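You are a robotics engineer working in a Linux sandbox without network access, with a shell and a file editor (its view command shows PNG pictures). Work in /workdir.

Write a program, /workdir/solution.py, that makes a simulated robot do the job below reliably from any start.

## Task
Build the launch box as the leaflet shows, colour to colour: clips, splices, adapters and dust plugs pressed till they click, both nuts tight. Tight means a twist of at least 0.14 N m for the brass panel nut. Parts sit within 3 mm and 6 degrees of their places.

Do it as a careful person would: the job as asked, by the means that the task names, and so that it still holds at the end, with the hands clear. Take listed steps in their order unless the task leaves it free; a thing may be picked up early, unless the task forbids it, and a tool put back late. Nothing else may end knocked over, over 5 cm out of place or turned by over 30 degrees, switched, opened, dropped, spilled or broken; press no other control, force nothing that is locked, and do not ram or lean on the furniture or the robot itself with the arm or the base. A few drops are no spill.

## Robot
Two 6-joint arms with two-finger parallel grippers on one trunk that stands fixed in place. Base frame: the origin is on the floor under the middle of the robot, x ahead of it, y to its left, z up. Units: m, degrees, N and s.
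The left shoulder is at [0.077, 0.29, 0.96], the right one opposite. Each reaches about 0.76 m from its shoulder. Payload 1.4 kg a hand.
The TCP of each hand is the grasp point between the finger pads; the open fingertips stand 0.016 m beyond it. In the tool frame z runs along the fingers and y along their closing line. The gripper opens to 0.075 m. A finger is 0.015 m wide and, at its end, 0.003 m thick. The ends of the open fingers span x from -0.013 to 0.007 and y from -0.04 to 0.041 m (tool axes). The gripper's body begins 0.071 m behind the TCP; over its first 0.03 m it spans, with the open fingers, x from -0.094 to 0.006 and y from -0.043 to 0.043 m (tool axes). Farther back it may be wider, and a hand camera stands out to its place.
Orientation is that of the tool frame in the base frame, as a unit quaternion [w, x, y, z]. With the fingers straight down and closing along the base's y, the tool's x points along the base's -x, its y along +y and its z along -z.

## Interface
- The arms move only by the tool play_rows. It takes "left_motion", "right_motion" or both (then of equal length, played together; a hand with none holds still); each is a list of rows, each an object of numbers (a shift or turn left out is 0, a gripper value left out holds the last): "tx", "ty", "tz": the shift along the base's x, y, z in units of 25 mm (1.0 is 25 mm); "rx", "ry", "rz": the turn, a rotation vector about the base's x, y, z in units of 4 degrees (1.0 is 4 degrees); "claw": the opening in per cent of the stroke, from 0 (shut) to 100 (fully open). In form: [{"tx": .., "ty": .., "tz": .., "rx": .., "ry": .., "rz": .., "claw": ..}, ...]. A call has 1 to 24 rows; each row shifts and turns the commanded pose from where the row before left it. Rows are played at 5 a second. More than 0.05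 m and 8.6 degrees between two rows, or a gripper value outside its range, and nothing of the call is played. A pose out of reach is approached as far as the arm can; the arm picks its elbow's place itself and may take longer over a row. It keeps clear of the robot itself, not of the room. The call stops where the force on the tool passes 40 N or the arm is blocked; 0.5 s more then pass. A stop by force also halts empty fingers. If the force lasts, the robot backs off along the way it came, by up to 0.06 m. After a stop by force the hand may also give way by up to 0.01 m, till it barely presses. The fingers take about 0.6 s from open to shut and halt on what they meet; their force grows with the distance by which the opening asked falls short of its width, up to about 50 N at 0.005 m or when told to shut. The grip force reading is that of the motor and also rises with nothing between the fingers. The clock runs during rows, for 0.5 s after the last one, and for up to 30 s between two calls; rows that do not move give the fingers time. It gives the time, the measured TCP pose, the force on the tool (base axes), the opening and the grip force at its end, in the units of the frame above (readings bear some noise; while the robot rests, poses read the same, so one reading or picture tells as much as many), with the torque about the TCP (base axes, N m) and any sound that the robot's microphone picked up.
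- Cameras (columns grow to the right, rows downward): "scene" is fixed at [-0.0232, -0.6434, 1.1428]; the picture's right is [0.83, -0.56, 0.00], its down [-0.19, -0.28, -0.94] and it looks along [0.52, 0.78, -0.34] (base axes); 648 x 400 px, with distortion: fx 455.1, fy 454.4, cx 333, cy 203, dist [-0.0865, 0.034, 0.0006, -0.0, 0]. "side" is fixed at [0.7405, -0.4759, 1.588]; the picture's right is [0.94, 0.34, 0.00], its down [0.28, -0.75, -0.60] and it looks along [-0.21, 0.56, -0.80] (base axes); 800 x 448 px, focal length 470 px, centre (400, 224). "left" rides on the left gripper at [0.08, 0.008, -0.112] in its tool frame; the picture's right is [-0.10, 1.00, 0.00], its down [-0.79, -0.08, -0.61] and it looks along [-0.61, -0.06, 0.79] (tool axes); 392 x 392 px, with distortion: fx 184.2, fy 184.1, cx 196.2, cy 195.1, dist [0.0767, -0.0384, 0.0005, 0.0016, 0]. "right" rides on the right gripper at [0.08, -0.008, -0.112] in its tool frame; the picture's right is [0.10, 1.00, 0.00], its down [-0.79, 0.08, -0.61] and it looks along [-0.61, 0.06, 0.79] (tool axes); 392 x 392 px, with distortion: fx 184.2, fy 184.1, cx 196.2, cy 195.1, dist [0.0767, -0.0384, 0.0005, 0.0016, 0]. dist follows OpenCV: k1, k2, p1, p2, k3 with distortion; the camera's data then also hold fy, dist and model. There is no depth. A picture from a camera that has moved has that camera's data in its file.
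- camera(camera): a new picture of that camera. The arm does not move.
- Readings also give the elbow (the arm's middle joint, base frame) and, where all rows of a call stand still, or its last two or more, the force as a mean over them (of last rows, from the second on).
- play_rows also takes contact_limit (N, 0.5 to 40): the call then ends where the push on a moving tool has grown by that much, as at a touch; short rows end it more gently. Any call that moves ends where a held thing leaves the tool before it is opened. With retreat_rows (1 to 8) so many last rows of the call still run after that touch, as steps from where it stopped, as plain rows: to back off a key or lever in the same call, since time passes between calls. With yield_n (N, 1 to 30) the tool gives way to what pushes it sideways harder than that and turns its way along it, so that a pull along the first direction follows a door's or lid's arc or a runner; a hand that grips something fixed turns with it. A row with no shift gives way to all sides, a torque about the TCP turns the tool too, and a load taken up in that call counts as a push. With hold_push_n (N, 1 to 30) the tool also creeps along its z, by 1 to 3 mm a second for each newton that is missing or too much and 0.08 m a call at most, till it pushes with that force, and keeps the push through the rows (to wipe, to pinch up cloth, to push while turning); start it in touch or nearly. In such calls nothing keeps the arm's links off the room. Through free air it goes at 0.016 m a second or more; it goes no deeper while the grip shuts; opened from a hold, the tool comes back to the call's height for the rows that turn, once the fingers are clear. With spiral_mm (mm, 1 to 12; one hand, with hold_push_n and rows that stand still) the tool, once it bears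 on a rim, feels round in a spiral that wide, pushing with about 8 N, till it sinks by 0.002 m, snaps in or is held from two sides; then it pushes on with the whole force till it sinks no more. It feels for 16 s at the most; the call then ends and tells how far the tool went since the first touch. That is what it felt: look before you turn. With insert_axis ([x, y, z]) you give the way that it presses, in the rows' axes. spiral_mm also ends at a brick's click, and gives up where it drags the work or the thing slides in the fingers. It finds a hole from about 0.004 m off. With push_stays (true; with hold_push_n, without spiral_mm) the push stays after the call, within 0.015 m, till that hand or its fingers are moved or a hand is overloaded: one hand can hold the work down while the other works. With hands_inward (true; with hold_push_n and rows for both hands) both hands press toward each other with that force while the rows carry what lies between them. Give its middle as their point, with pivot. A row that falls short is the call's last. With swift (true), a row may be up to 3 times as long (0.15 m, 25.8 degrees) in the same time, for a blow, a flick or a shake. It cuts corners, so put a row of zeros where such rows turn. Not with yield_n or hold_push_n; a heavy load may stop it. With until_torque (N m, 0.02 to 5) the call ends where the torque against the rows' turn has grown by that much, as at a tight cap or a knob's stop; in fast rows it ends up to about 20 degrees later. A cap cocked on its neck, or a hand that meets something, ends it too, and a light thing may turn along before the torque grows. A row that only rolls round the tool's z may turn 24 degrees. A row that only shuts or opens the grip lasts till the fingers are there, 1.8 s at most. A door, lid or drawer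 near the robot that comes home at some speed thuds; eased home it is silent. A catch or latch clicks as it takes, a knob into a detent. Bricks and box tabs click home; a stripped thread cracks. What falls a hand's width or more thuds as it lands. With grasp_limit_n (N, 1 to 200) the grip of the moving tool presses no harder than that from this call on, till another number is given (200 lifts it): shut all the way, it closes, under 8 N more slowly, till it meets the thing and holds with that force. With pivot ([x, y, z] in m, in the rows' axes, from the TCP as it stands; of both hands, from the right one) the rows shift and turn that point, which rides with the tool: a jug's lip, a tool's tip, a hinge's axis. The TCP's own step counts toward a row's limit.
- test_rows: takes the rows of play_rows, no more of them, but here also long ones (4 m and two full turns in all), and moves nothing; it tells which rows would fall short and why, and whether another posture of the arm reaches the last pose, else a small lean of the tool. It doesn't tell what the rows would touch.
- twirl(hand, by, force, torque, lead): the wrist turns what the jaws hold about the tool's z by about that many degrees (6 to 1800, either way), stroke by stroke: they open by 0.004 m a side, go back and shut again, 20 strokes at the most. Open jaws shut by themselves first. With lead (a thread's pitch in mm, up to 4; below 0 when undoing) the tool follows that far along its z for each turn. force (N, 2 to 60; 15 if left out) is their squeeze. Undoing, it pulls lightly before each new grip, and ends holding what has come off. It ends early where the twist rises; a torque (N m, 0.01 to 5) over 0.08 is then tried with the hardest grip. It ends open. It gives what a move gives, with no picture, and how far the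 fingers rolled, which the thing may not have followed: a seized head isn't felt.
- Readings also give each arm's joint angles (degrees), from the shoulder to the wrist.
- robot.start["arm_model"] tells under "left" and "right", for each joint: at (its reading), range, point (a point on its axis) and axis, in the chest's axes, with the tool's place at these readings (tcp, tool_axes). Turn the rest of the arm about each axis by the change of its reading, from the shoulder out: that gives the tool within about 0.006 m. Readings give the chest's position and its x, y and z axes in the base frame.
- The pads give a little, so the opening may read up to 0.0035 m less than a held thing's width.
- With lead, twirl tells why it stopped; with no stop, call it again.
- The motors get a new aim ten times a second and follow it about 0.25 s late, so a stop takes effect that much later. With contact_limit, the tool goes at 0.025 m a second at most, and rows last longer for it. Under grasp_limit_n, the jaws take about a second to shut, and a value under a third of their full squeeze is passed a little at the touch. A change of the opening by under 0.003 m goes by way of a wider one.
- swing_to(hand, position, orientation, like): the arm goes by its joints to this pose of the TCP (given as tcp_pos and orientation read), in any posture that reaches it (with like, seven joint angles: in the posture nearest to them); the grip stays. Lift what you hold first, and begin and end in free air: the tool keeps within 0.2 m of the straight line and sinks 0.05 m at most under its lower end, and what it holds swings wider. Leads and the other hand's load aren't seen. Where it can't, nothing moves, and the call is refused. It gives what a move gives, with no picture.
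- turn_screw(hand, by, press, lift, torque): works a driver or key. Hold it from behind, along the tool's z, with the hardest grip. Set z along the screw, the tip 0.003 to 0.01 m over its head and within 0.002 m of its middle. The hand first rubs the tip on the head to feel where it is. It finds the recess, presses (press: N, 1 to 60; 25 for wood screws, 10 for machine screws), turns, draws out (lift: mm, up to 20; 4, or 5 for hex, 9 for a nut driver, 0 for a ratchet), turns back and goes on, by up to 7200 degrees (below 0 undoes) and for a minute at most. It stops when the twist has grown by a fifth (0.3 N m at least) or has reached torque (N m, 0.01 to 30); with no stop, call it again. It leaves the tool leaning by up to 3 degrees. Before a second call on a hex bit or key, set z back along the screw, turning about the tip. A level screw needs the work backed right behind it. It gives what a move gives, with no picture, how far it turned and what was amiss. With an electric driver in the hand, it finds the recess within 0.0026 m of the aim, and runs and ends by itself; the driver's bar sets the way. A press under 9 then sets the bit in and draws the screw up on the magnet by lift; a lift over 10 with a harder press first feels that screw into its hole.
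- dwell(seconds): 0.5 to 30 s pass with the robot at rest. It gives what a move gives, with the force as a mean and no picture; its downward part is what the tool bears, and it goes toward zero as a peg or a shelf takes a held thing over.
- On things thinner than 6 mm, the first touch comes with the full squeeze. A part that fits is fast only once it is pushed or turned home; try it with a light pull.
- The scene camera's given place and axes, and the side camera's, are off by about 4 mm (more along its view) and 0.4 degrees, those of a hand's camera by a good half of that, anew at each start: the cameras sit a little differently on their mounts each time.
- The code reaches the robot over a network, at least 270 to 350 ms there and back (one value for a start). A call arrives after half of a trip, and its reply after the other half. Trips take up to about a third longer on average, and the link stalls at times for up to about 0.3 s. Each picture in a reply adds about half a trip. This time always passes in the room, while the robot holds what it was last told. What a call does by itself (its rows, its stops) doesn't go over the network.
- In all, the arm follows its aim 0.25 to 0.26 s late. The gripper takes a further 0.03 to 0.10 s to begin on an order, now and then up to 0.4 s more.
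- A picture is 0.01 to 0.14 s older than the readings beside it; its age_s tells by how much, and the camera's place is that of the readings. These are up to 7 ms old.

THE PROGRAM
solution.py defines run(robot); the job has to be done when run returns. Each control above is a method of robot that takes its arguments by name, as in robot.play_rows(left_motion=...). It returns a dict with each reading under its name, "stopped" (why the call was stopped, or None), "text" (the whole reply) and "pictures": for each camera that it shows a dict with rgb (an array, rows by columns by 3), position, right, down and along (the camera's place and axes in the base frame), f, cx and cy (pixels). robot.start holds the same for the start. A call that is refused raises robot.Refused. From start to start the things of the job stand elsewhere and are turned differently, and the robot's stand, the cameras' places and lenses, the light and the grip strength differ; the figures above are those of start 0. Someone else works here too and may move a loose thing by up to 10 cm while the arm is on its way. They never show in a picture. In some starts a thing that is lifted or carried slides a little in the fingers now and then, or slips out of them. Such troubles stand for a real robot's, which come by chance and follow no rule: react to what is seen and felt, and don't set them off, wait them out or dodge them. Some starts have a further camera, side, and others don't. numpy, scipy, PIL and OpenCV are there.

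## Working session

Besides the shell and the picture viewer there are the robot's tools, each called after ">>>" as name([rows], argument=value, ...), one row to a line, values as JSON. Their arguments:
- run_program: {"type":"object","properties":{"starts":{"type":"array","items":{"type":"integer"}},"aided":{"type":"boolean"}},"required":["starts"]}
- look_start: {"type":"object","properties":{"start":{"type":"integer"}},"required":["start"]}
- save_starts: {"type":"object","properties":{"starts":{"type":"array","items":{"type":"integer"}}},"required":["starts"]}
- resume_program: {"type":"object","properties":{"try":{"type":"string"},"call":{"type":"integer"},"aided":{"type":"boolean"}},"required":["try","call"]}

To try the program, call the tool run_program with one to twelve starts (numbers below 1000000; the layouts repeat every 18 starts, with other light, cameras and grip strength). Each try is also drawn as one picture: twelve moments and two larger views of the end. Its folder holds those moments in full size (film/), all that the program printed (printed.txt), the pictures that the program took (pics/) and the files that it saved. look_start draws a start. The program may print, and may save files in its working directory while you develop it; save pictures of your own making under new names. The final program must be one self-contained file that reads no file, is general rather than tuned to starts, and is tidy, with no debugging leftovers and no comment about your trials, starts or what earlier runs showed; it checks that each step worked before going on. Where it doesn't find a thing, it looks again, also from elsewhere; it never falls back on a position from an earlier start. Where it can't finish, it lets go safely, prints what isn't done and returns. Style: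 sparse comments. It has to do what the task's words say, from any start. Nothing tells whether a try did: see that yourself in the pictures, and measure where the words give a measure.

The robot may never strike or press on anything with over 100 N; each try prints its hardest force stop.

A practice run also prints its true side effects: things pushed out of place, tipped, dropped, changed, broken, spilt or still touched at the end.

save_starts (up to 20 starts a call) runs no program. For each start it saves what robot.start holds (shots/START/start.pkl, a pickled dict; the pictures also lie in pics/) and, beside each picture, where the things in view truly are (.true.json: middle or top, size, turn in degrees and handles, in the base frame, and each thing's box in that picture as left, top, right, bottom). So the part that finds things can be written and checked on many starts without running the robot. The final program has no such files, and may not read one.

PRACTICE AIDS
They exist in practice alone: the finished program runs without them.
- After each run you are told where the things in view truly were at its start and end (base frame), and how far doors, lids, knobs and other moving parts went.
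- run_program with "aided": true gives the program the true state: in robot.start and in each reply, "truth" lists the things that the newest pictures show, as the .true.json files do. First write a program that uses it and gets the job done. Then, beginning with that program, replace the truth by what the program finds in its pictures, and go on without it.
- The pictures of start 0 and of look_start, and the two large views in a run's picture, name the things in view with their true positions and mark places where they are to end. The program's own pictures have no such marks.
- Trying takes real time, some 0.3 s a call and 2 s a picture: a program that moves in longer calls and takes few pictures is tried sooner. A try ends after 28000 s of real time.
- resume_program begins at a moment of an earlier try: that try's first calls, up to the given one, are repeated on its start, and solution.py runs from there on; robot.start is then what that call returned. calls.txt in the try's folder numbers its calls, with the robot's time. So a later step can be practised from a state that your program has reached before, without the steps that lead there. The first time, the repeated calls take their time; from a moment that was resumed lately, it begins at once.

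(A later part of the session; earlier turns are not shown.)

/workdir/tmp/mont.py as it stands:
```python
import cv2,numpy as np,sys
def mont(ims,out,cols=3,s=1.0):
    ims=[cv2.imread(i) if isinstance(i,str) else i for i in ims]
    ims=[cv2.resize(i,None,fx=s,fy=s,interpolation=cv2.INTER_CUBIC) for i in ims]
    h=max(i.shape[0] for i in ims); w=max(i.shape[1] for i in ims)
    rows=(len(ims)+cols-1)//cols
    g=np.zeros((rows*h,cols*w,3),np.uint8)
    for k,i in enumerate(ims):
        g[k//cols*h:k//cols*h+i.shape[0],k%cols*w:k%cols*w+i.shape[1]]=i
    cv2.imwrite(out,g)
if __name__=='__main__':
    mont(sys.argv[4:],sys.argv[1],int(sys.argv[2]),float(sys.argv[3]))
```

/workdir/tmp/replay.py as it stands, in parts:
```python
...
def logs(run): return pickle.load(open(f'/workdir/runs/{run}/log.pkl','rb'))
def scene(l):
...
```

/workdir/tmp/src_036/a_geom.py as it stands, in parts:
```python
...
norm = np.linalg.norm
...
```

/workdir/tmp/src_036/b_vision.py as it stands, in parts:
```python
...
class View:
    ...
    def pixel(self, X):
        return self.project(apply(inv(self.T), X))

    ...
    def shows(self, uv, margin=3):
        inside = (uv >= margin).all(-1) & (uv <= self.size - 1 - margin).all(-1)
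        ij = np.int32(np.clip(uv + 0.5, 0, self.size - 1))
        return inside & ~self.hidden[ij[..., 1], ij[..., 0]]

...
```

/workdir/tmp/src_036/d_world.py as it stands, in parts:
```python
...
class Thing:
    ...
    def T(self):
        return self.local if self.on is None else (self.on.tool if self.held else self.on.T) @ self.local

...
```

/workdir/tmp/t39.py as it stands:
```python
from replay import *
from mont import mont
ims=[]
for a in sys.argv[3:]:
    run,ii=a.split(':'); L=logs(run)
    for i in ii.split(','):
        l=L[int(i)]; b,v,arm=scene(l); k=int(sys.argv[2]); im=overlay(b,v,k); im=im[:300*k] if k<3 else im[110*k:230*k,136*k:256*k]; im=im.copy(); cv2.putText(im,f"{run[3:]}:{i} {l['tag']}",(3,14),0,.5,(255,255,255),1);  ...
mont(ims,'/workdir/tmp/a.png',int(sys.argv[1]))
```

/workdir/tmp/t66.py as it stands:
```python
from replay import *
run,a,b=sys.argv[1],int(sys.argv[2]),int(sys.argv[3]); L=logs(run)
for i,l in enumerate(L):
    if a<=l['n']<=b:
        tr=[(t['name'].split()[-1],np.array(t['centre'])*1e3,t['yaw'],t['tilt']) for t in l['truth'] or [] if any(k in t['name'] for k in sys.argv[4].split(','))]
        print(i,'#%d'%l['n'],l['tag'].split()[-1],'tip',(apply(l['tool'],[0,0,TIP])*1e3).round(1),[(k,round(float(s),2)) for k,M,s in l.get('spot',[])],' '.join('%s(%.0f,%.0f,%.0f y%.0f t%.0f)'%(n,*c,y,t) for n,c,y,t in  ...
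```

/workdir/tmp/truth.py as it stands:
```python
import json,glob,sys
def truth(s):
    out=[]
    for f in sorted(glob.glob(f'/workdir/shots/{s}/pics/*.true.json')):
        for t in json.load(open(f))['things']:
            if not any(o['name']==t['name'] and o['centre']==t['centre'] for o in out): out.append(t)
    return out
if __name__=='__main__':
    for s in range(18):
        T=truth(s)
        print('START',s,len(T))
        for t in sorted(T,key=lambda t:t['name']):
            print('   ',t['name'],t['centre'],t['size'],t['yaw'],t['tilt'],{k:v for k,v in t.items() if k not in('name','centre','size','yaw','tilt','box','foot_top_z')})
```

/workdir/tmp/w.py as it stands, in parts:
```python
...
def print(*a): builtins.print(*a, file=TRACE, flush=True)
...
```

```bash
cd /workdir; cat src/d_world.py
```

```text
# ---------------------------------------------------------------- what stands where

FREE = np.eye(6)
CASE, PANEL = Model(case_solids()), Model(panel_solids())
SHUT_CASE = Model(case_solids(), raised(panel_solids(), LEDGE))
SEATED_PANEL = Model(panel_solids(), raised(case_solids(), -LEDGE))
FORM = dict(SHAPE, case=CASE, panel=PANEL)
KINDS = {RED: ['clip'], ORANGE: ['spool'], PURPLE: ['splice'], WARM: ['spool', 'nut', 'adapter', 'plug'],
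         GREEN: ['adapter', 'plug'], TEAL: ['adapter', 'plug'], BLUE: ['adapter', 'plug']}
AREA = dict(spool=2500e-6, clip=500e-6, splice=300e-6, nut=470e-6, adapter=400e-6, plug=200e-6)
BRASS_SATURATION = 0.5
TRAY_FLOOR = 6 * MM
CELL = 0.005
CELLS = np.stack(np.meshgrid(np.arange(0.24, 0.88, CELL), np.arange(-0.52, 0.78, CELL), TABLE), -1)[:, :, 0]


class Thing:
    """A part, the case, the panel or a fixture. Its pose is kept relative to the thing or arm that it is on."""

    def __init__(self, kind, hue=None, T=None, form=None):
        self.kind, self.hue, self.local, self.own_form = kind, hue, T, form
        self.on = self.origin = None
        self.blobs, self.failed = [], []
        self.known = self.grounded = False
        self.turned = self.depth = 0.0

    @property
    def form(self):
        return self.own_form or FORM[self.kind]

    @property
    def held(self):
        return isinstance(self.on, Arm)

    @property
    def T(self):
        return self.local if self.on is None else (self.on.tool if self.held else self.on.T) @ self.local

    @property
    def centre(self):
        return apply(self.T, self.form.middle)

    @property
    def hull(self):
        return apply(self.T, self.form.hull)

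    @property
    def lift(self):
        return self.hull[:, 2].min() - TABLE

    @property
    def girth(self):
        return norm((self.hull - self.centre)[:, :2], axis=1).max()

    def spacing(self, X):
        """How far points are from the thing's footprint."""
        if self.kind in SHAPE:
            return norm(X[..., :2] - self.centre[:2], axis=-1) - self.girth
        d = abs(apply(inv(self.T), X)[..., :2]) - self.form.size[:2] / 2
        return norm(np.maximum(d, 0), axis=-1) + np.minimum(d.max(-1), 0)

    def put(self, T):
        if isinstance(self.on, Thing):
            self.on.put(T @ inv(self.local))
        else:
            self.local = inv(self.on.tool) @ T if self.held else T

    def doubt(self, kind):
        """How unlike that kind the part's blobs are."""
        if self.known:
            return 0.0 if kind == self.kind else np.inf
        area = np.median([b.area(self.centre) for b in self.blobs])
        return 3 * abs(np.log(area / AREA[kind])) + off_colour(self.blobs, kind) + 1 / len(self.blobs)

    def sighted(self, blob, height):
        self.blobs = [b for b in self.blobs if b.whole] + [blob]
        centre = triangulate(self.blobs, height)
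        self.local = pose(p=centre - self.form.middle)
        self.kind = min(KINDS[self.hue], key=self.doubt)
        self.local = pose(p=centre - self.form.middle)


def off_colour(blobs, kind):
    brass = np.percentile([b.saturation for b in blobs], 75) > BRASS_SATURATION
    return blobs[0].hue == WARM and kind != 'spool' and brass != (kind == 'nut')


def triangulate(blobs, height, weight=0.03):
    across = [np.eye(3) - np.outer(b.ray, b.ray) for b in blobs]
    return np.linalg.solve(sum(across) + weight * np.outer(UP, UP),
                           sum(A @ b.eye for A, b in zip(across, blobs)) + weight * height * UP)


def rests(kind, leaning):
    """The orientations in which a part can come to rest, each with the turns to try and a handicap."""
    shape, full = SHAPE[kind], rad(np.arange(0, 360, 22.5))
    turns = full[:1] if shape.lathed else full[:8]
    if leaning:
        slants = [rot_y(rad(a)) @ rot_z(rad(b)) for a in (35, 130) for b in ([0] if shape.lathed else [0, 90])]
        return [(R, full, 1.5) for R in slants] + [(np.eye(3), turns, 1.4)]
    overturned = [(rot_x(np.pi), turns, 1.17 if kind == 'adapter' else 1.35)] if kind != 'spool' else []
    return [(np.eye(3), turns, 1.0)] + [(R, full, 1.09 if kind == 'splice' else 1.15) for R in shape.sides()] + overturned


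def fixture(contour):
    """A tray or the leaflet as a box round its outline. Only the leaflet's near side lies on the table."""
    X = CELLS[contour[:, 0, 1], contour[:, 0, 0]]
    leaflet = X[:, 0].max() > 0.8
    if not leaflet:
        # Pale parts beside a tray show as bumps in its outline.
        inside = cv2.drawContours(np.zeros(CELLS.shape[:2], np.uint8), [contour], 0, 1, cv2.FILLED) > 0
        rows, columns = inside.sum(1, keepdims=True), inside.sum(0)
        X = CELLS[inside & (rows > 0.6 * np.median(rows[rows > 0])) & (columns > 0.6 * np.median(columns[columns > 0]))]

    def bulk(R):
        return (X @ R)[:, 0].mean() - (X @ R)[:, 0].min() if leaflet else np.ptp(X @ R, axis=0)[:2].prod()

    R = min((rot_z(a) for a in rad(range(-45, 45))), key=bulk)
    low, high = (X @ R).min(0), (X @ R).max(0)
    dx, dy, _ = (high - low) / MM + 4
    solids = [box(0, 0, 0, 50, dx, dy)] if leaflet else [box(0, 0, 0, 6, dx, dy), box(0, 0, 0, 15, dx - 16, dy - 16)]
    return Thing('leaflet' if leaflet else 'tray', T=pose(R, R @ (low + high) / 2), form=Solids(solids))


def clearance(X, thing, cap):
    near = X[norm(X - thing.centre, axis=1) < thing.form.radius + cap]
    return min(cap, thing.form.distances(apply(inv(thing.T), near)).min()) if len(near) else cap


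class Bench:
    """All that is known of the table top."""

    def __init__(self):
        self.case, self.panel = Thing('case'), Thing('panel')
        self.parts, self.fixtures, self.reserved, self.strays = [], [], [], []
        self.edges = None

    @property
    def frames(self):
        return [t for t in (self.case, self.panel) if t.local is not None]

    @property
    def things(self):
        return self.frames + self.parts + self.fixtures

    @property
    def loose(self):
        return [p for p in self.parts if p.on is None]

    @property
    def shut(self):
        return self.panel.on is self.case

    @contextlib.contextmanager
    def keeping_off(self, place):
        """Nothing is set down on the place meanwhile."""
        self.reserved.append(place)
        try:
            yield place
        finally:
            self.reserved.remove(place)

    def model(self, frame):
        return frame.form if not self.shut else SHUT_CASE if frame is self.case else SEATED_PANEL

    def on_show(self):
        """The held part and those fitted parts that the panel does not cover."""
        return [p for p in self.parts if p.on and (not self.shut or p.kind in ('nut', 'adapter', 'plug'))]

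    def first_hit(self, eye, rays):
        """How far each ray goes before it meets case or panel."""
        return np.min([np.full(len(rays), np.inf)] + [
            f.form.cast(apply(inv(f.T), eye), rays @ f.T[:3, :3])[0] for f in self.frames], axis=0)

    def open_to(self, eye, X, margin):
        return self.first_hit(eye, unit(X - eye)) > norm(X - eye, axis=1) - margin

    def in_plain_sight(self, eye, centre, radius):
        return self.open_to(eye, centre + radius * np.r_[[[0, 0, 0]], FREE[:2, :3], -FREE[:2, :3]], radius).all()

    # ------------------------------------------------------------ case and panel

    def marks(self, frame):
        if frame is self.panel:
            return [(CLASS[k], c) for _, c, _, k in PANEL.paint]
        wound = {p.hue for p in self.parts if p.on is self.case and p.kind == 'spool'}
        return [(CLASS[k], np.array([x, y, 30 if CLASS[k] in wound else 9]) * MM) for k, (x, y) in HUBS.items()]

    def guesses(self, view, frame):
        """Poses of the frame that put its coloured marks on blobs."""
        marks, z = self.marks(frame), TABLE if frame.local is None else frame.T[2, 3]
        blobs = {hue: view.blobs(hue)[:6] for hue, _ in marks}
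        out = []
        for (hue_a, a), (hue_b, b) in itertools.combinations(marks, 2):
            for A, B in itertools.product(blobs[hue_a], blobs[hue_b]):
                A, B = A.at_height(z + a[2]), B.at_height(z + b[2])
                if norm(b - a) > 0.07 and abs(norm((B - A)[:2]) / norm((b - a)[:2]) - 1) < 0.16:
                    R = rot_z(bearing(B - A) - bearing(b - a))
                    T = pose(R, (A + B) / 2 - R @ (a + b) / 2)
                    uv = np.int32(np.clip(view.pixel(apply(T, [c for _, c in marks])) + 0.5, 0, view.size - 1))
                    hits = np.mean(view.colours[uv[:, 1], uv[:, 0]] == [hue for hue, _ in marks])
                    if hits >= 0.5 or frame is self.case:
                        out.append((hits, T))
        return [T for _, T in sorted(out, key=lambda o: -o[0])[:4]]

    def spot(self, view, frame, spread, least=130, search=True, rise=0.0):
        """The frame's pose in the camera's frame, the share of its edges met, and the information on it."""
        model, camera = self.model(frame), inv(view.T)
        pieces = [apply(p.T, np.vstack(rings(s))) for p in self.on_show() for s in p.form.solids]
        if frame is self.case and not self.shut and self.panel.local is not None and self.panel.lift > 0.02:
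            pieces.append(self.panel.hull)
        view.hidden = view.hand | view.covered(pieces, 3)
        fits = [(None, 0.0, None)]
        if frame.local is not None:
            fits.append(fit_edges(view, model, camera @ shifted(frame.T, UP * rise), (6, 4, 2.5, 2), spread, least))
        if search and fits[-1][1] < 0.75:
            for T, turn in itertools.product(self.guesses(view, frame), rad([0, -7, 7])):
                if fits[-1][1] < 0.75:
                    fits.append(fit_edges(view, model, camera @ T @ pose(rot_z(turn)), (9, 6, 4, 2.5, 2),
                                          np.maximum(spread, [0.02, 0.02, 0, 0, 0, 0.1]), max(least, 130)))
        return max(fits, key=lambda f: f[1])

    def trace(self, view, frame, least=130, search=True):
        """Updates where the frame stands by its own edges; returns its pose as this view has it, or None."""
        M, score, _ = self.spot(view, frame, [5 * MM, 5 * MM, 1.5 * MM, rad(0.4), rad(0.4), rad(2)], least, search)
        T = view.T @ M if score > 0.45 else None
        if T is None or score < 0.58 and (frame.local is None or apart(frame.T, T, 6 * MM, 2) > 1):
            return None
        frame.put(flat(T[0, 3], T[1, 3], yaw_of(T), TABLE if frame.local is None else frame.T[2, 3]))
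        return T

    def track(self, view, frame, least=130, search=True):
        """Like trace. Once the case is shut, either frame tells where the other is, but for the play between them."""
        if not self.shut:
            return self.trace(view, frame, least, search)
        P = self.trace(view, self.panel, max(least, 130) if frame is self.case else least, False)
        if P is None:
            T = self.trace(view, self.case, max(least, 130), False)
            if T is not None:
                return T if frame is self.case else T @ self.panel.local
            P = self.trace(view, self.panel, least, search)
        if P is None or frame is self.panel:
            return P
        T = P @ inv(self.panel.local)
        M, score, _ = fit_edges(view, SHUT_CASE, inv(view.T) @ T, (2.5, 2), [0.3 * MM] * 2 + [1e-6] * 3 + [0.003], 60)
        return view.T @ M if score > 0.5 and norm(gap(T, view.T @ M)[:3]) < 2 * MM else T

    def sight_stud(self, view, turn):
        """With the panel lying on the studs, corrects the case's place by the bright one that shows in a hole.

        The other hole cannot be seen into, so the case is also given a trial turn about this stud."""
        eye, P = view.T[:3, 3], view.tool @ self.panel.local
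        xy = min(STUDS, key=lambda xy: norm(apply(P, np.array([*xy, 0]) * MM) - eye))
        hole, stud = apply(P, np.array([*xy, PLATE]) * MM), apply(self.case.T, np.array([*xy, STUD_TOP]) * MM)
        grid = np.mgrid[-6:6.1:0.25, -6:6.1:0.25, 0:1].reshape(3, -1).T * MM
        X, found = hole + grid[norm(grid, axis=1) < 2.8 * MM], hole
        if view.steepness(hole) < 0.8 or not view.shows(view.pixel(X)).all():
            return False
        if hole[2] > stud[2] - 1.5 * MM:
            light = view.sample(view.pixel(X)[None])[0].mean(1)
            X = X + (X - eye) * PLATE * MM / (eye - hole)[2]
            centres = X.mean(0) + grid[norm(grid, axis=1) < 5 * MM]
            masks = np.clip((2.5 * MM - norm(X - centres[:, None], axis=2)) / MM + 0.5, 0, 1)
            match = unit(masks - masks.mean(1, keepdims=True)) @ unit(light - light.mean())
            if match.max() < 0.8 or np.ptp(light) < 40:
                return False
            found = centres[match.argmax()]
        self.case.put(shifted(turned(self.case.T, UP * turn, stud), (found - stud) * [1, 1, 0]))
        return True

    def calibrate(self, view):
        """Feeds the view's sightings of case and panel to the rig; tells whether one was taken."""
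        rig, taken = view.arm.rig, False
        for frame in (self.case, self.panel):
            M, score, information = self.spot(view, frame, [0.02] * 3 + [0.08] * 3)
            if score < 0.62 or norm(M[:3, 3]) > 0.42:
                continue
            T = view.T @ M
            fits = frame.local is not None and rig.update(view, frame.kind, M, information)
            if not fits and (frame.local is None or score > 0.7 and norm(gap(frame.T, T)[:2]) > 0.015):
                rig.reset(frame.kind, T)
                fits = rig.update(view, frame.kind, M, information)
            if fits:
                frame.put(rig.place(frame.kind))
                view.arm.locate(view)
                taken = True
        return taken

    # ------------------------------------------------------------ the table

    def table_colours(self, view, X):
        """The view's colours at points of the table's plane, masked where it does not show them."""
        uv, away = view.pixel(X), X - view.T[:3, 3]
        view.hidden = view.hand | view.covered([t.hull for t in self.frames], 3)
        shown = view.shows(uv) & (norm(away, axis=-1) < 0.45) & (away @ view.T[:3, 2] > 0.05)
        return np.ma.array(view.sample(uv).clip(0), mask=np.repeat(~shown[..., None], 3, -1))

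    def edge(self, views, axis, start, end, span):
        """Where, going outward along an axis, the first long and sharp change of colour lies."""
        steps = np.arange(start, end, np.sign(end - start) * 2 * MM)
        X = steps[:, None, None] * FREE[axis, :3] + np.linspace(*span, 80)[:, None] * FREE[1 - axis, :3] + UP * TABLE
        rgb = np.ma.log(np.ma.concatenate([self.table_colours(view, X) for view in views], 1) + 10)
        change = abs(rgb[4:] - rgb[:-4]).max(2)
        return steps[4:][np.argmax(np.r_[(np.ma.median(change, 1).filled(1) > 0.11)[:-1], True])]

    def measure(self, views):
        """Finds the table's extent."""
        self.edges = [self.edge(views, 0, 0.42, 0.24, (-0.3, 0.52)), self.edge(views, 1, 0.44, 0.85, (0.37, 0.75)),
                      self.edge(views, 1, -0.25, -0.6, (0.37, 0.75)) + 0.035]

    def chart(self, views):
        """Finds the white things on the table: trays and the leaflet."""
        seen, white = np.zeros((2,) + CELLS.shape[:2])
        for view in views:
            rgb = self.table_colours(view, CELLS)
            shown = ~rgb.mask[..., 0]
            light, saturation = rgb.data[shown].mean(1), hue_saturation(rgb.data[shown] / view.cast)[1]
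            seen[shown] += 1
            white[shown] += (saturation < 0.25) & (light > 1.5 * np.percentile(np.r_[light[saturation < 0.2], 100], 35))
        white = cv2.morphologyEx(np.uint8((white > 0.5 * seen) & (self.from_edge(CELLS) > 0)), cv2.MORPH_CLOSE, np.ones((3, 3)))
        self.fixtures = [fixture(contour) for contour in cv2.findContours(white, cv2.RETR_EXTERNAL, cv2.CHAIN_APPROX_NONE)[0]
                         if cv2.contourArea(contour) * CELL ** 2 > 0.002]

    def from_edge(self, X):
        near, left, right = self.edges
        return np.min([X[..., 0] - near, left - X[..., 1], X[..., 1] - right], axis=0)

    # ------------------------------------------------------------ small parts

    def paint(self, view, hue, but=None):
        """Where this colour shows without there being a loose part."""
        pieces = [p.hull for p in self.on_show() if p.hue == hue and p is not but]
        for frame in self.frames:
            marks = frame.form.paint[:1] if self.shut and frame is self.case else frame.form.paint
            pieces += [apply(frame.T, np.vstack(rings(s))) for s in marks if CLASS[s[3]] == hue]
        return view.covered(pieces, 4)

    def height_for(self, blob):
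        """The likely height of a blob's middle."""
        on_panel = self.shut and self.case.spacing(blob.at_height(TABLE + 0.06)) < 0
        return TABLE + (0.06 if on_panel else 0.01)

    def in_print(self, X):
        return any(t.kind == 'leaflet' and t.spacing(X) < -4 * MM for t in self.fixtures)

    def notice(self, view):
        """Adds the loose parts that the view shows and forgets those that it shows to be gone."""
        eye = view.T[:3, 3]
        for hue in HUES:
            loose, met = [p for p in self.loose if p.hue == hue], []
            paint = self.paint(view, hue)
            for blob in view.blobs(hue, paint):
                part = min(loose, key=lambda p: blob.miss(p.centre) - p.form.radius, default=None)
                if part is None or blob.miss(part.centre) > part.form.radius + 7 * MM:
                    X = blob.at_height(self.height_for(blob))
                    plausible = (self.from_edge(X) > -0.015 and X[0] < 0.8 and norm(X - eye) < 0.42 and not self.in_print(X)
                                 and (90e-6 if blob.whole else 250e-6) < blob.area(X) < 5000e-6
                                 and (hue == PURPLE or blob.slenderness() < 3.5)
                                 and not any(k == hue and blob.miss(Y) < 0.012 for k, Y in self.strays))
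                    if not plausible:
                        continue
                    part = Thing(KINDS[hue][0], hue)
                    loose.append(part)
                    self.parts.append(part)
                if part not in met and not part.known and (blob.whole or not part.blobs):
                    part.sighted(blob, self.height_for(blob))
                met.append(part)
            for part in loose:
                if self.in_print(part.centre) or part not in met and self.surely_gone(view, part, paint):
                    self.parts.remove(part)

    def surely_gone(self, view, part, paint):
        eye, place = view.T[:3, 3], view.covered([part.hull], 2)
        screen = view.covered([t.hull for t in self.things if t.held], 3)
        return (norm(part.centre - eye) < 0.34 and view.shows(view.pixel(part.hull), 6).all() and place.any()
                and not (view.hand | screen | paint | (view.colours > 0))[place].any()
                and self.in_plain_sight(eye, part.centre, 6 * MM))

    def blob_of(self, view, part):
        centre, radius = part.centre, part.form.radius
        near = [b for b in view.blobs(part.hue, self.paint(view, part.hue, part)) if b.miss(centre) < radius + 7 * MM]
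        return max(near, key=lambda b: b.angle * np.exp(-(b.miss(centre) / radius) ** 2), default=None)

    def patch(self, view, part, centre, radius):
        eye, screened = view.T[:3, 3], view.fingers.copy()
        if not self.in_plain_sight(eye, centre, radius):
            v, u = np.nonzero(view.covered([centre + radius * np.r_[np.eye(3), -np.eye(3)] * 1.8]))
            near = self.first_hit(eye, view.rays(np.c_[u, v]) @ view.T[:3, :3].T) < norm(centre - eye) - radius
            screened[v[near], u[near]] = True
        others = [p.hull for p in self.loose if p.hue == part.hue and p is not part]
        others += [t.hull for t in self.fixtures if t.kind == 'leaflet' and part.hue == WARM]
        return Patch(view, part.hue, centre, radius, screened, self.paint(view, part.hue, part) | view.covered(others, 3))

    def identify(self, part, views):
        """Finds a part's kind and pose from two views; False if they show no such part."""
        blobs = [self.blob_of(view, part) for view in views]
        if None in blobs:
            return False
        X = triangulate(blobs, part.centre[2], 0.003)
        if max(b.miss(X) for b in blobs) > 5 * MM:
            return False
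        big = np.mean([b.area(X) for b in blobs]) > 1000e-6
        kinds = KINDS[part.hue]
        if part.hue == WARM:
            kinds = ['spool'] if big else kinds[1:]
        patches = [self.patch(view, part, X, max(SHAPE[k].radius for k in kinds) + 3 * MM) for view in views]
        fits, propped = [], any(t is not part and t.spacing(X) < 0.012 for t in self.things)
        for leaning, kind in itertools.product((False, True), kinds):
            if leaning and (big or not propped or min(f[0] for f in fits) < 0.05):
                break
            shape, freedom = SHAPE[kind], list(range(6)) if leaning else [0, 1, 2, 5]
            for R, turns, handicap in rests(kind, leaning):
                trials = [pose(rot_z(a) @ R, X - rot_z(a) @ R @ shape.middle) for a in turns]
                start = min(trials, key=lambda T: sum(np.sum(p.misfit(shape, T) ** 2) for p in patches))
                for T in [start] + [turned(start, UP * np.pi, X)] * int(kind in ('splice', 'adapter') and abs(R[2, 2]) < 0.2):
                    T, cost = fit_part(shape, patches, T, FREE[freedom], np.repeat([0.01, 0.5], 3)[freedom], 4 + 3 * leaning)
                    swapped = part.origin is not None and abs(T[2, 2]) < 0.5 and T[:3, 2] @ part.T[:3, 2] < -0.7
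                    fits.append((cost * handicap * (1 + off_colour(blobs, kind) + 0.15 * swapped), kind, T))
        cost, kind, T = min(fits, key=lambda f: f[0])
        if cost > 0.35:
            return False
        part.kind, part.local, part.known = kind, T, True
        self.ground(part)
        return True

    def ground(self, part):
        """Sets a part down on the table or on a tray unless something else may bear it."""
        under = [t for t in self.things if t is not part and t.spacing(part.centre) < 3 * MM]
        on_tray = any(t.kind == 'tray' and t.spacing(part.centre) < -6 * MM for t in under)
        floor = TRAY_FLOOR if on_tray and (part.lift > 2 * MM or not part.failed) else 0.0
        part.grounded = part.lift < floor + (2.5 * MM if under else 8 * MM if part.failed else np.inf)
        if part.grounded:
            part.put(shifted(part.T, UP * (floor - part.lift)))

    def correct(self, view, part, turning=True):
        """Refits a standing part; False if it is not there. A grazing view tells its height, not its turn."""
        steep, blob = view.steepness(part.centre), self.blob_of(view, part)
        rise, turns = np.interp(steep, [0.25, 0.6], [0.8, 0.3]), [UP] * int(turning and steep > 0.36)
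        return blob is not None and (self.refit(view, part, rise, turns, blob) or steep < 0.45 and blob.miss(part.centre) < 3 * MM)

    def refit(self, view, part, rise, turns, blob=None):
        """Corrects a part's pose across the line of sight; rise weighs height against place. False: no fit."""
        T, ray = part.T, unit(part.centre - view.T[:3, 3])
        side = unit(np.cross(UP, ray))
        ways = np.array([side, unit(np.cross(ray, side) * [1, 1, rise ** 2])])
        if blob and blob.whole and blob.miss(part.centre) > 4 * MM + 0.1 * part.form.radius:
            steps = np.linalg.solve(np.column_stack([*ways, -blob.ray]), blob.eye - part.centre)
            T = shifted(T, steps[:2] @ ways)
        turns = [a for a in turns if not part.form.lathed or abs(a @ T[:3, 2]) < 0.9]
        freedom = [np.r_[w, 0, 0, 0] for w in ways] + [np.r_[0, 0, 0, a] for a in turns]
        patch = self.patch(view, part, apply(T, part.form.middle), part.form.radius + 4 * MM)
        T, cost = fit_part(part.form, [patch], T, freedom, [0.01] * 2 + [0.2] * len(turns))
        if cost < 0.3:
            part.put(T)
        return cost < 0.3
```

```bash
cd /workdir/tmp; sed -n 3p ../runs/036_start64/trace.txt; cat > t93.py <<'E'
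from replay import *
run=sys.argv[1]; L=logs(run); last=None
for i,l in enumerate(L):
    for t in l['truth'] or []:
        if sys.argv[2] in t['name']:
            c=np.array(t['centre'])*1e3
            if last is None or norm(c-last)>1: print(i,l['n'],l['tag'],t['name'],c.round(1),t['yaw'],t['tilt']); last=c
E
python3 t93.py 036_start64 "teal dust"; python3 t93.py 036_start64 "case"; python3 t66.py 036_start64 80 121 "teal dust,case"; python3 t66.py 036_start64 1334 1345 "teal dust,case"
```

```text
   clip/1(367,223,0.5 y0 t0) clip/1(298,308,3.3 y0 t0) spool/2(365,366,10.7 y0 t0) nut/3(350,276,3.4 y0 t0) splice/7(598,213,-0.9 y0 t0) spool/3(420,588,10.8 y0 t0) adapter/3(588,69,0.0 y0 t0) nut/3(322,61,3.8 y0 t0) plug/6(492,-15,5.8 y0 t0) adapter/6(619,-9,-0.9 y0 t0) plug/3(450,-147,-0.9 y0 t0) plug/4(521,-136,-0.7 y0 t0) adapter/5(564,-109,-1.3 y0 t0) plug/5(382,-85,0.3 y0 t0) splice/7(426,-61,-0.5 y0 t0) adapter/4(519,-207,0.1 y0 t0) tray/None(360,143,0.0 y0 t0) leaflet/None(796,137,0.0 y5 t0) tray/None(488,-27,0.0 y0 t0)
0 3  look_at launch case [493. 204. 769.] 91.0 0
42 97  set_down launch case [471. 207. 811.] -86.0 3
43 109  look_at launch case [479. 209. 769.] -87.0 0
218 840 nut 2 seat_frame launch case [480. 208. 769.] -87.0 0
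37 #80 calibrate tip [386.4 132.  884. ] [('case', 0.92), ('panel', 0.78)] case(493,204,769 y91 t0)
38 #84 look_at tip [503.6 252.6 872.4] [('case', 0.84)] case(493,204,769 y91 t0)
39 #86 sight tip [550.1 205.  820.6] [('case', 0.82)] case(493,204,769 y91 t0)
40 #88 sight tip [555.2 206.5 780.6] [('case', 0.86)] case(493,204,769 y91 t0)
41 #93 take tip [551.6 206.9 772.9] [('case', 0.86)] case(493,204,769 y91 t0)
42 #97 set_down tip [397.  206.6 817.5] [] case(471,207,811 y-86 t3)
43 #109 look_at tip [449.8 148.5 892.9] [('case', 0.9)] case(479,209,769 y-87 t0)
44 #111 look_at tip [450.2 148.1 893.1] [('case', 0.9)] case(479,209,769 y-87 t0)
45 #113 calibrate tip [523.4 148.5 898. ] [('case', 0.89), ('panel', 0.0)] case(479,209,769 y-87 t0)
46 #115 calibrate tip [392.8 176.  868.4] [('case', 0.95), ('panel', 0.42)] case(479,209,769 y-87 t0)
47 #117 calibrate tip [491.2 182.4 859.6] [('case', 0.87), ('panel', 0.95)] case(479,209,769 y-87 t0)
48 #119 calibrate tip [541.8 190.5 851. ] [('case', 0.95), ('panel', 0.84)] case(479,209,769 y-87 t0)
49 #121 calibrate tip [440.7 222.7 865.9] [('case', 0.89), ('panel', 0.86)] case(479,209,769 y-87 t0)
332 #1336 look_at tip [469.5 341.  880. ] [('panel', 0.94)] case(480,209,769 y-87 t0)
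333 #1338 look_at tip [562.7 517.7 910. ] [('panel', 0.0), ('case', 0.49)] case(480,209,769 y-87 t0)
334 #1340 look_at tip [489.2 454.2 887.1] [('panel', 0.0), ('case', 0.79)] case(480,209,769 y-87 t0)
335 #1342 look_at tip [419.7 497.  887.5] [('panel', 0.0), ('case', 0.41), ('panel', 0.0)] case(480,209,769 y-87 t0)
336 #1344 look_at tip [597.9 199.1 910.1] [('panel', 0.0), ('case', 0.0), ('panel', 0.0)] case(480,209,769 y-87 t0)
```

```bash
cd /workdir/tmp; cat > t94.py <<'E'
from replay import *
run=sys.argv[1]; L=logs(run); last=None
for i,l in enumerate(L):
    cur=[(k,h,tuple((T[:3,3]*1e3).round(0))) for k,h,T,on in l.get('things',[]) if h==int(sys.argv[2]) and on is None]
    s=[(k,tuple(np.round(np.array(p)[:2]/8))) for k,h,p in cur]
    if s!=last: print(i,l['n'],l['h'],l['tag'],[(k,[int(x) for x in p]) for k,h,p in cur]); last=s
E
python3 t94.py 036_start64 5 | head -50; sed -n '75,110p' ../runs/036_start64/trace.txt | cut -c1-150; ls ../runs/036_start64/film; cat ../runs/036_start64/printed.txt | tail -5 | cut -c1-300
```

```text
0 3 left  look_at []
38 84 left  look_at [('adapter', [564, -109, 739]), ('plug', [382, -85, 740])]
83 244 left clip on the orange spool sight [('adapter', [565, -109, 738]), ('plug', [382, -85, 740])]
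93 282 left splice 1 sight [('adapter', [564, -109, 739]), ('plug', [382, -85, 740])]
171 553 left panel seat_frame [('adapter', [564, -109, 739]), ('plug', [383, -87, 740]), ('plug', [525, 263, 740])]
202 725 left nut 2 sight [('adapter', [564, -109, 739]), ('plug', [525, 263, 740])]
271 1069 right teal adapter sight [('adapter', [565, -108, 740]), ('plug', [525, 263, 740])]
272 1072 right teal adapter sight [('adapter', [561, -110, 740]), ('plug', [525, 263, 740])]
274 1083 right teal adapter set_down [('plug', [525, 263, 740])]
275 1094 left teal adapter look_at [('adapter', [339, 26, 740]), ('plug', [525, 263, 740])]
278 1101 left teal adapter sight [('adapter', [342, 29, 740]), ('plug', [525, 263, 740])]
280 1108 left teal adapter fit [('plug', [525, 263, 740])]
332 1336 left teal dust plug look_at []
  550 #358   locate case/None(470,211,0.0 y-87 t0)
  554 #360  inspect splice/7(426,-61,-0.8 y127 t90)
            -> True splice/7(433,-67,0.0 y153 t90)
  563 #366  shift splice/7(433,-67,0.0 y153 t90)
  563 #366   take right splice/7(433,-67,0.0 y153 t90) G(c40.9 p28 o55)
Trying again: the fingers have missed the splice.
  594 #382 do splice 2
  594 #382  bring_case 
  594 #382   locate case/None(470,210,0.0 y-87 t0)
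  602 #385  inspect splice/7(431,-67,2.7 y153 t90)
            -> True splice/7(423,-58,0.0 y156 t90)
  610 #389  shift splice/7(423,-58,0.0 y156 t90)
  610 #389   take left splice/7(423,-58,0.0 y156 t90) G(c17.5 p43 o50)
Trying again: the splice is not where it was.
  623 #398 do splice 2
            weak case 0.00 pic 123
            weak panel 0.62 pic 123
            weak case 0.00 pic 124
            weak panel 0.00 pic 126
            weak case 0.00 pic 127
            weak panel 0.00 pic 127
            weak case 0.00 pic 128
            weak case 0.00 pic 130
            weak panel 0.48 pic 130
            weak panel 0.67 pic 131
            weak case 0.00 pic 132
            weak panel 0.00 pic 132
            weak case 0.00 pic 133
            weak panel 0.00 pic 133
            weak case 0.03 pic 134
            weak panel 0.00 pic 134
            weak case 0.00 pic 135
            weak panel 0.00 pic 135
            weak case 0.00 pic 136
            weak panel 0.00 pic 136
            weak panel 0.00 pic 137
00_0s.png
01_76s.png
02_181s.png
03_356s.png
04_676s.png
05_925s.png
06_1408s.png
07_1927s.png
08_2497s.png
09_2920s.png
10_3409s.png
11_3872s.png
troubles 13 last teal dust plug
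```

```bash
cd /workdir/tmp; sed -n '/^  623 #398/,/#856/p' ../runs/036_start64/trace.txt | grep -v weak | cut -c1-140 | head -60; python3 - <<'E'
from replay import *
from mont import mont
L=logs('036_start64')
ims=[]
X=np.array([.383,-.087,.748])
for i,l in enumerate(L[:420]):
    if 'things' not in l: continue
    b,v,arm=scene(l)
    uv=v.pixel(X[None])[0]
    if (X-v.T[:3,3])@v.T[:3,2]>.05 and v.shows(uv[None],10)[0] and norm(X-v.T[:3,3])<.4:
        print(i,l['n'],l['tag'],uv.round(),round(norm(X-v.T[:3,3]),2))
E
```

```text
  623 #398 do splice 2
  729 #457  bring_case 
  729 #457   locate case/None(470,211,0.0 y-86 t0)
  738 #460  inspect splice/7(422,-57,-0.3 y156 t90)
            -> True splice/7(422,-59,0.0 y156 t90)
  746 #464  shift splice/7(422,-59,0.0 y156 t90)
  746 #464   take left splice/7(422,-59,0.0 y156 t90) G(c12.4 p38 o57)
             -> width 6.0 grip [ 0.   -1.02  2.34  0.39 -0.   -0.  ]
  764 #476   set_down left 
  785 #487  inspect splice/7(376,551,0.0 y-17 t0)
            -> True splice/7(380,562,0.0 y72 t90)
  791 #491  shift splice/7(380,562,0.0 y72 t90)
  791 #491   take left splice/7(380,562,0.0 y72 t90) G(c3.9 p28 o54)
             -> width 36.9 grip [ 0.04 -1.9  -0.01 -0.11  0.37 -0.  ]
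  807 #501   set_down left 
  824 #511  inspect splice/7(349,532,0.0 y-152 t0)
            -> True splice/7(349,534,0.0 y28 t0)
  830 #515  take left splice/7(349,534,0.0 y28 t0) G(c5.0 p0 o22)
            -> width 5.4 grip [ 0.66  0.3   2.12 -0.   -0.78  0.  ]
  844 #525  fit splice 2
         touch 1 aim [0. 0.] at [-0.93 -0.36] out [-0.37  0.93] rot [ 0.39  0.83 -0.03] sunk 4.6 F [ 1.2 -0.6  2.6] J6 60
  ! 544 play_rows None ['heard: snap']
  875 #547 do panel
  875 #547  locate panel/None(550,414,0.0 y-3 t0)
  883 #553  take left panel/None(550,412,0.0 y-3 t0) G(c3.1 p20 o29)
            -> width 13.6 grip [ 0.79 -0.05 -1.78 -0.8  -0.92  0.32]
  905 #570  fit panel
         touch 1 aim [0. 0.] at [-0.21  0.07] out [-0.25  0.96] rot [-1.01  0.14  0.08] sunk 0.2 F [-5.   1.9  3.9] J6 73
         touch 1 aim [0. 0.] at [ 1.58 -2.27] out [-0.25  0.97] rot [-0.79 -0.05 -0.4 ] sunk 7.3 F [-4.6  1.2  1.7] J6 74
  939 #599 do nut 1
  939 #599  inspect nut/3(350,276,3.1 y0 t0)
            -> True nut/3(350,276,0.0 y-5 t0)
  945 #603  take left nut/3(350,276,0.0 y-5 t0) G(c0.3 p0 o37)
            -> width 20.6 grip [-0.13  1.23  0.19 -0.07  0.62  0.3 ]
  962 #615  fit nut 1
         touch 1 aim [0. 0.] at [0.31 0.58] out [ 0.18 -0.98] rot [-0.06 -0.19  1.71] sunk 0.4 F [-5.2  0.4  3.2] J6 -97
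  992 #632  tighten nut 1
         stroke 193 total 193 Tz 0.09 F [-0.7 -0.6 -0.3] 
         stroke 192 total 385 Tz 0.11 F [-0.1 -0.1 -0.2] 
         stroke 194 total 579 Tz 0.08 F [ 5.8 -1.6 -0.3] 
         stroke 192 total 771 Tz 0.07 F [ 6.2 -0.9  0.1] 
         stroke 194 total 965 Tz 0.09 F [ 0.5 -1.1  0. ] 
         stroke 193 total 1158 Tz 0.06 F [ 4.5 -2.4 -0.8] 
         stroke 192 total 1350 Tz 0.09 F [ 9.3 -0.6 -1.1] 
         stroke 191 total 1541 Tz 0.42 F [ 5.4 -1.3  0. ] 
         stroke 38 total 1579 Tz 0.27 F [-2.9  0.8 -0.5] 
 1186 #719 do nut 2
 1186 #719  inspect nut/3(322,61,2.6 y0 t0)
            -> True nut/3(324,62,0.0 y3 t0)
 1192 #723  take left nut/3(324,62,0.0 y3 t0) G(c0.5 p0 o37)
            -> width 20.6 grip [ 0.02  0.49  0.42 -0.7  -0.35 -0.29]
 1204 #732  fit nut 2
         touch 1 aim [0. 0.] at [0.25 0.24] out [ 0.22 -0.98] rot [0.11 0.35 1.05] sunk 0.3 F [-5.5  1.1  3.1] J6 -99
 1239 #754  tighten nut 2
         stroke 194 total 194 Tz 0.09 F [ 6.  -3.5  0.4] 
         stroke 196 total 390 Tz 0.06 F [ 6.5 -4.1 -0.4] 
         stroke 193 total 583 Tz 0.07 F [ 4.9 -3.9  0.5] 
         stroke 194 total 777 Tz 0.11 F [ 5.6 -3.6  0. ] 
         stroke 195 total 972 Tz 0.11 F [ 1.1 -1.5 -0.6] 
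         stroke 194 total 1166 Tz 0.04 F [ 3.6 -2.5  0.7] 
9 21  look_at [37. 61.] 0.34
20 46  look_at [220.  31.] 0.28
23 52  look_at [178.  43.] 0.26
24 54  look_at [226. 144.] 0.29
27 60  look_at [344. 132.] 0.35
36 78  calibrate [ 23. 174.] 0.33
79 233 clip on the orange spool sight [356. 273.] 0.4
107 339 splice 2 look_at [189. 126.] 0.19
108 341 splice 2 look_at [192. 122.] 0.2
109 345 splice 2 sight [157.  92.] 0.12
110 349 splice 2 sight [159. 149.] 0.11
112 364 splice 2 look_at [187. 130.] 0.19
113 366 splice 2 look_at [192. 122.] 0.2
114 370 splice 2 sight [273. 117.] 0.15
115 373 splice 2 sight [272. 150.] 0.13
116 379 splice 2 ti [273. 159.] 0.13
118 387 splice 2 look_at [183. 167.] 0.2
119 389 splice 2 look_at [132.  48.] 0.17
120 391 splice 2 sight [189.  91.] 0.12
121 395 splice 2 sight [187. 147.] 0.11
131 420 splice 2 look_at [22. 33.] 0.33
135 433 splice 2 look_at [165.  65.] 0.28
137 437 splice 2 look_at [192.  47.] 0.27
140 443 splice 2 look_at [183.  99.] 0.27
146 457 splice 2 look_at [207. 152.] 0.27
148 462 splice 2 look_at [195. 118.] 0.19
149 464 splice 2 look_at [201. 121.] 0.2
150 466 splice 2 sight [199. 231.] 0.19
200 721 nut 2 look_at [16. 35.] 0.24
201 723 nut 2 look_at [ 61. 127.] 0.26
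237 930 green adapter look_at [261. 169.] 0.3
244 962 green adapter sight [192. 233.] 0.26
259 1026 beige adapter set_down [ 63. 130.] 0.22
262 1038 beige adapter sight [ 86. 179.] 0.23
263 1040 beige adapter sight [ 74. 187.] 0.21
264 1044 beige adapter take [ 67. 193.] 0.21
274 1083 teal adapter set_down [47. 25.] 0.17
277 1098 teal adapter sight [280. 202.] 0.25
278 1101 teal adapter sight [292. 217.] 0.23
279 1105 teal adapter take [299. 225.] 0.22
284 1125 blue dust plug look_at [ 88. 117.] 0.26
296 1189 blue dust plug sight [277. 219.] 0.26
306 1232 green dust plug sight [345. 180.] 0.23
307 1235 green dust plug sight [361. 189.] 0.23
308 1240 green dust plug take [362. 195.] 0.23
320 1285 beige dust plug sight [301. 140.] 0.19
321 1288 beige dust plug sight [318. 152.] 0.17
322 1294 beige dust plug take [320. 162.] 0.17
323 1297 beige dust plug set_down [82. 87.] 0.19
324 1305 beige dust plug look_at [64. 20.] 0.21
325 1307 beige dust plug look_at [51. 41.] 0.19
326 1309 beige dust plug sight [285. 184.] 0.22
327 1312 beige dust plug sight [298. 192.] 0.2
328 1319 beige dust plug take [308. 195.] 0.19
338 1348 teal dust plug look_at [203. 179.] 0.33
340 1353 teal dust plug look_at [153.  92.] 0.28
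343 1359 teal dust plug look_at [339. 161.] 0.38
346 1365 teal dust plug look_at [344. 178.] 0.4
352 1377 teal dust plug look_at [288.  64.] 0.28
353 1381 teal dust plug look_at [344.  59.] 0.3
354 1383 teal dust plug look_at [231. 190.] 0.34
357 1389 teal dust plug look_at [194.  85.] 0.27
359 1393 teal dust plug look_at [327. 178.] 0.38
370 1419 teal dust plug look_at [17. 50.] 0.34
380 1440 teal dust plug look_at [136.  31.] 0.3
381 1442 teal dust plug look_at [168. 105.] 0.27
388 1460 teal dust plug look_at [247. 123.] 0.29
391 1466 teal dust plug look_at [363.  13.] 0.31
392 1468 teal dust plug look_at [278.  97.] 0.3
394 1472 teal dust plug look_at [278. 188.] 0.36
398 1480 teal dust plug look_at [239.  46.] 0.29
402 1488 teal dust plug look_at [259. 146.] 0.29
418 1523 teal dust plug look_at [ 40. 156.] 0.38
```

```bash
cd /workdir/tmp; python3 t39.py 4 1 036_start64:107,110,112,116,121,149,150,201,237,244,284,338; python3 - <<'E'
import cv2
im=cv2.imread('/workdir/tmp/a.png'); print(im.shape)
E
```

```text
(900, 1568, 3)
```

View /workdir/tmp/a.png

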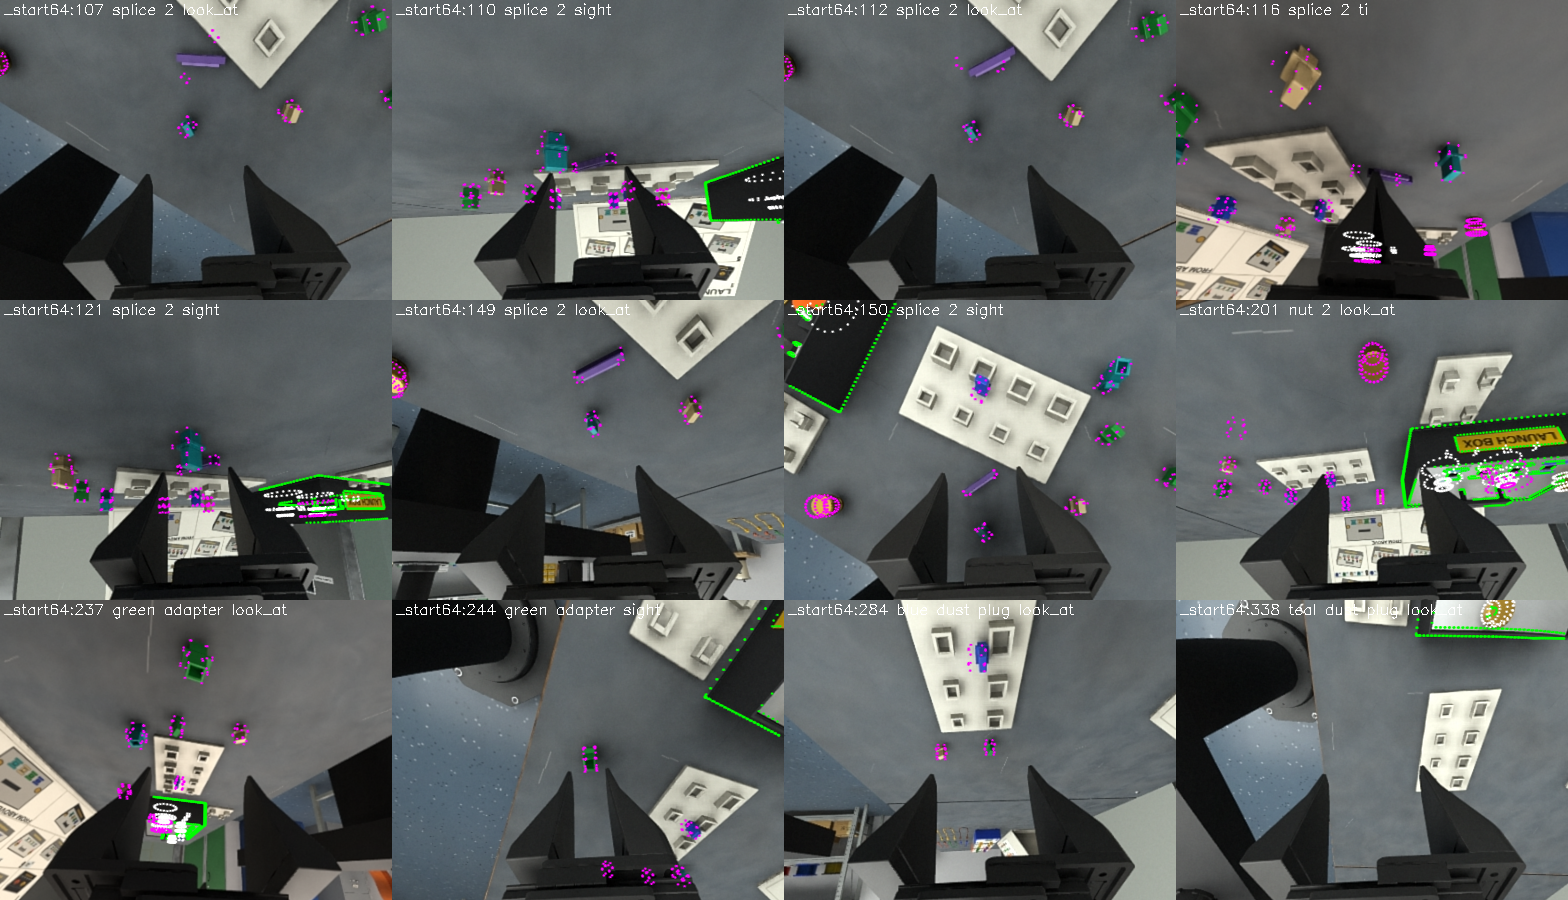

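```bash
cd /workdir/tmp; python3 t39.py 3 2 036_start64:150,151,152,153,154,155; grep -n "" ../runs/036_start64/calls.txt | sed -n '464,480p' | cut -c1-200; python3 t66.py 036_start64 464 490 "splice,plug"
```

```text
464:464 746.0 s camera
465:465 750.0 s play_rows
466:466 750.4 s camera
467:467 752.0 s play_rows
468:468 753.5 s play_rows
469:469 753.9 s camera
470:470 755.2 s swing_to
471:471 756.3 s swing_to
472:472 757.5 s swing_to
473:473 758.5 s swing_to
474:474 761.9 s play_rows
475:475 762.2 s camera
476:476 764.3 s play_rows
477:477 770.0 s play_rows
478:478 774.2 s play_rows
479:479 774.6 s camera
480:480 776.6 s play_rows
149 #464 look_at tip [387.9 -74.6 815.2] [] splice(430,-59,743 y156 t90) splice(441,243,760 y-86 t0) plug(507,-15,756 y-84 t0) plug(530,-138,750 y-104 t0) plug(459,-149,750 y-142 t0)
150 #466 sight tip [427.2 -57.8 781. ] [] splice(430,-59,743 y156 t90) splice(441,243,760 y-86 t0) plug(507,-15,756 y-84 t0) plug(530,-138,750 y-104 t0) plug(459,-149,750 y-142 t0)
151 #469 sight tip [426.  -60.  751.7] [] splice(430,-59,743 y156 t90) splice(441,243,760 y-86 t0) plug(507,-15,756 y-84 t0) plug(530,-138,750 y-104 t0) plug(459,-149,750 y-142 t0)
152 #475 take tip [426.7 -53.3 744. ] [] splice(436,-54,743 y-143 t90) splice(441,243,760 y-86 t0) plug(507,-15,756 y-84 t0) plug(530,-138,750 y-104 t0) plug(459,-149,750 y-142 t0)
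153 #479 set_down tip [372.3 543.1 783.6] [] splice(381,542,782 y71 t90) splice(441,243,760 y-86 t0) plug(507,-15,756 y-84 t0) plug(530,-138,750 y-104 t0) plug(459,-149,750 y-142 t0)
154 #489 look_at tip [336.5 610.9 797.7] [] splice(388,559,743 y72 t90) splice(441,243,760 y-86 t0) plug(507,-15,756 y-84 t0) plug(530,-138,750 y-104 t0) plug(459,-149,750 y-142 t0)
```

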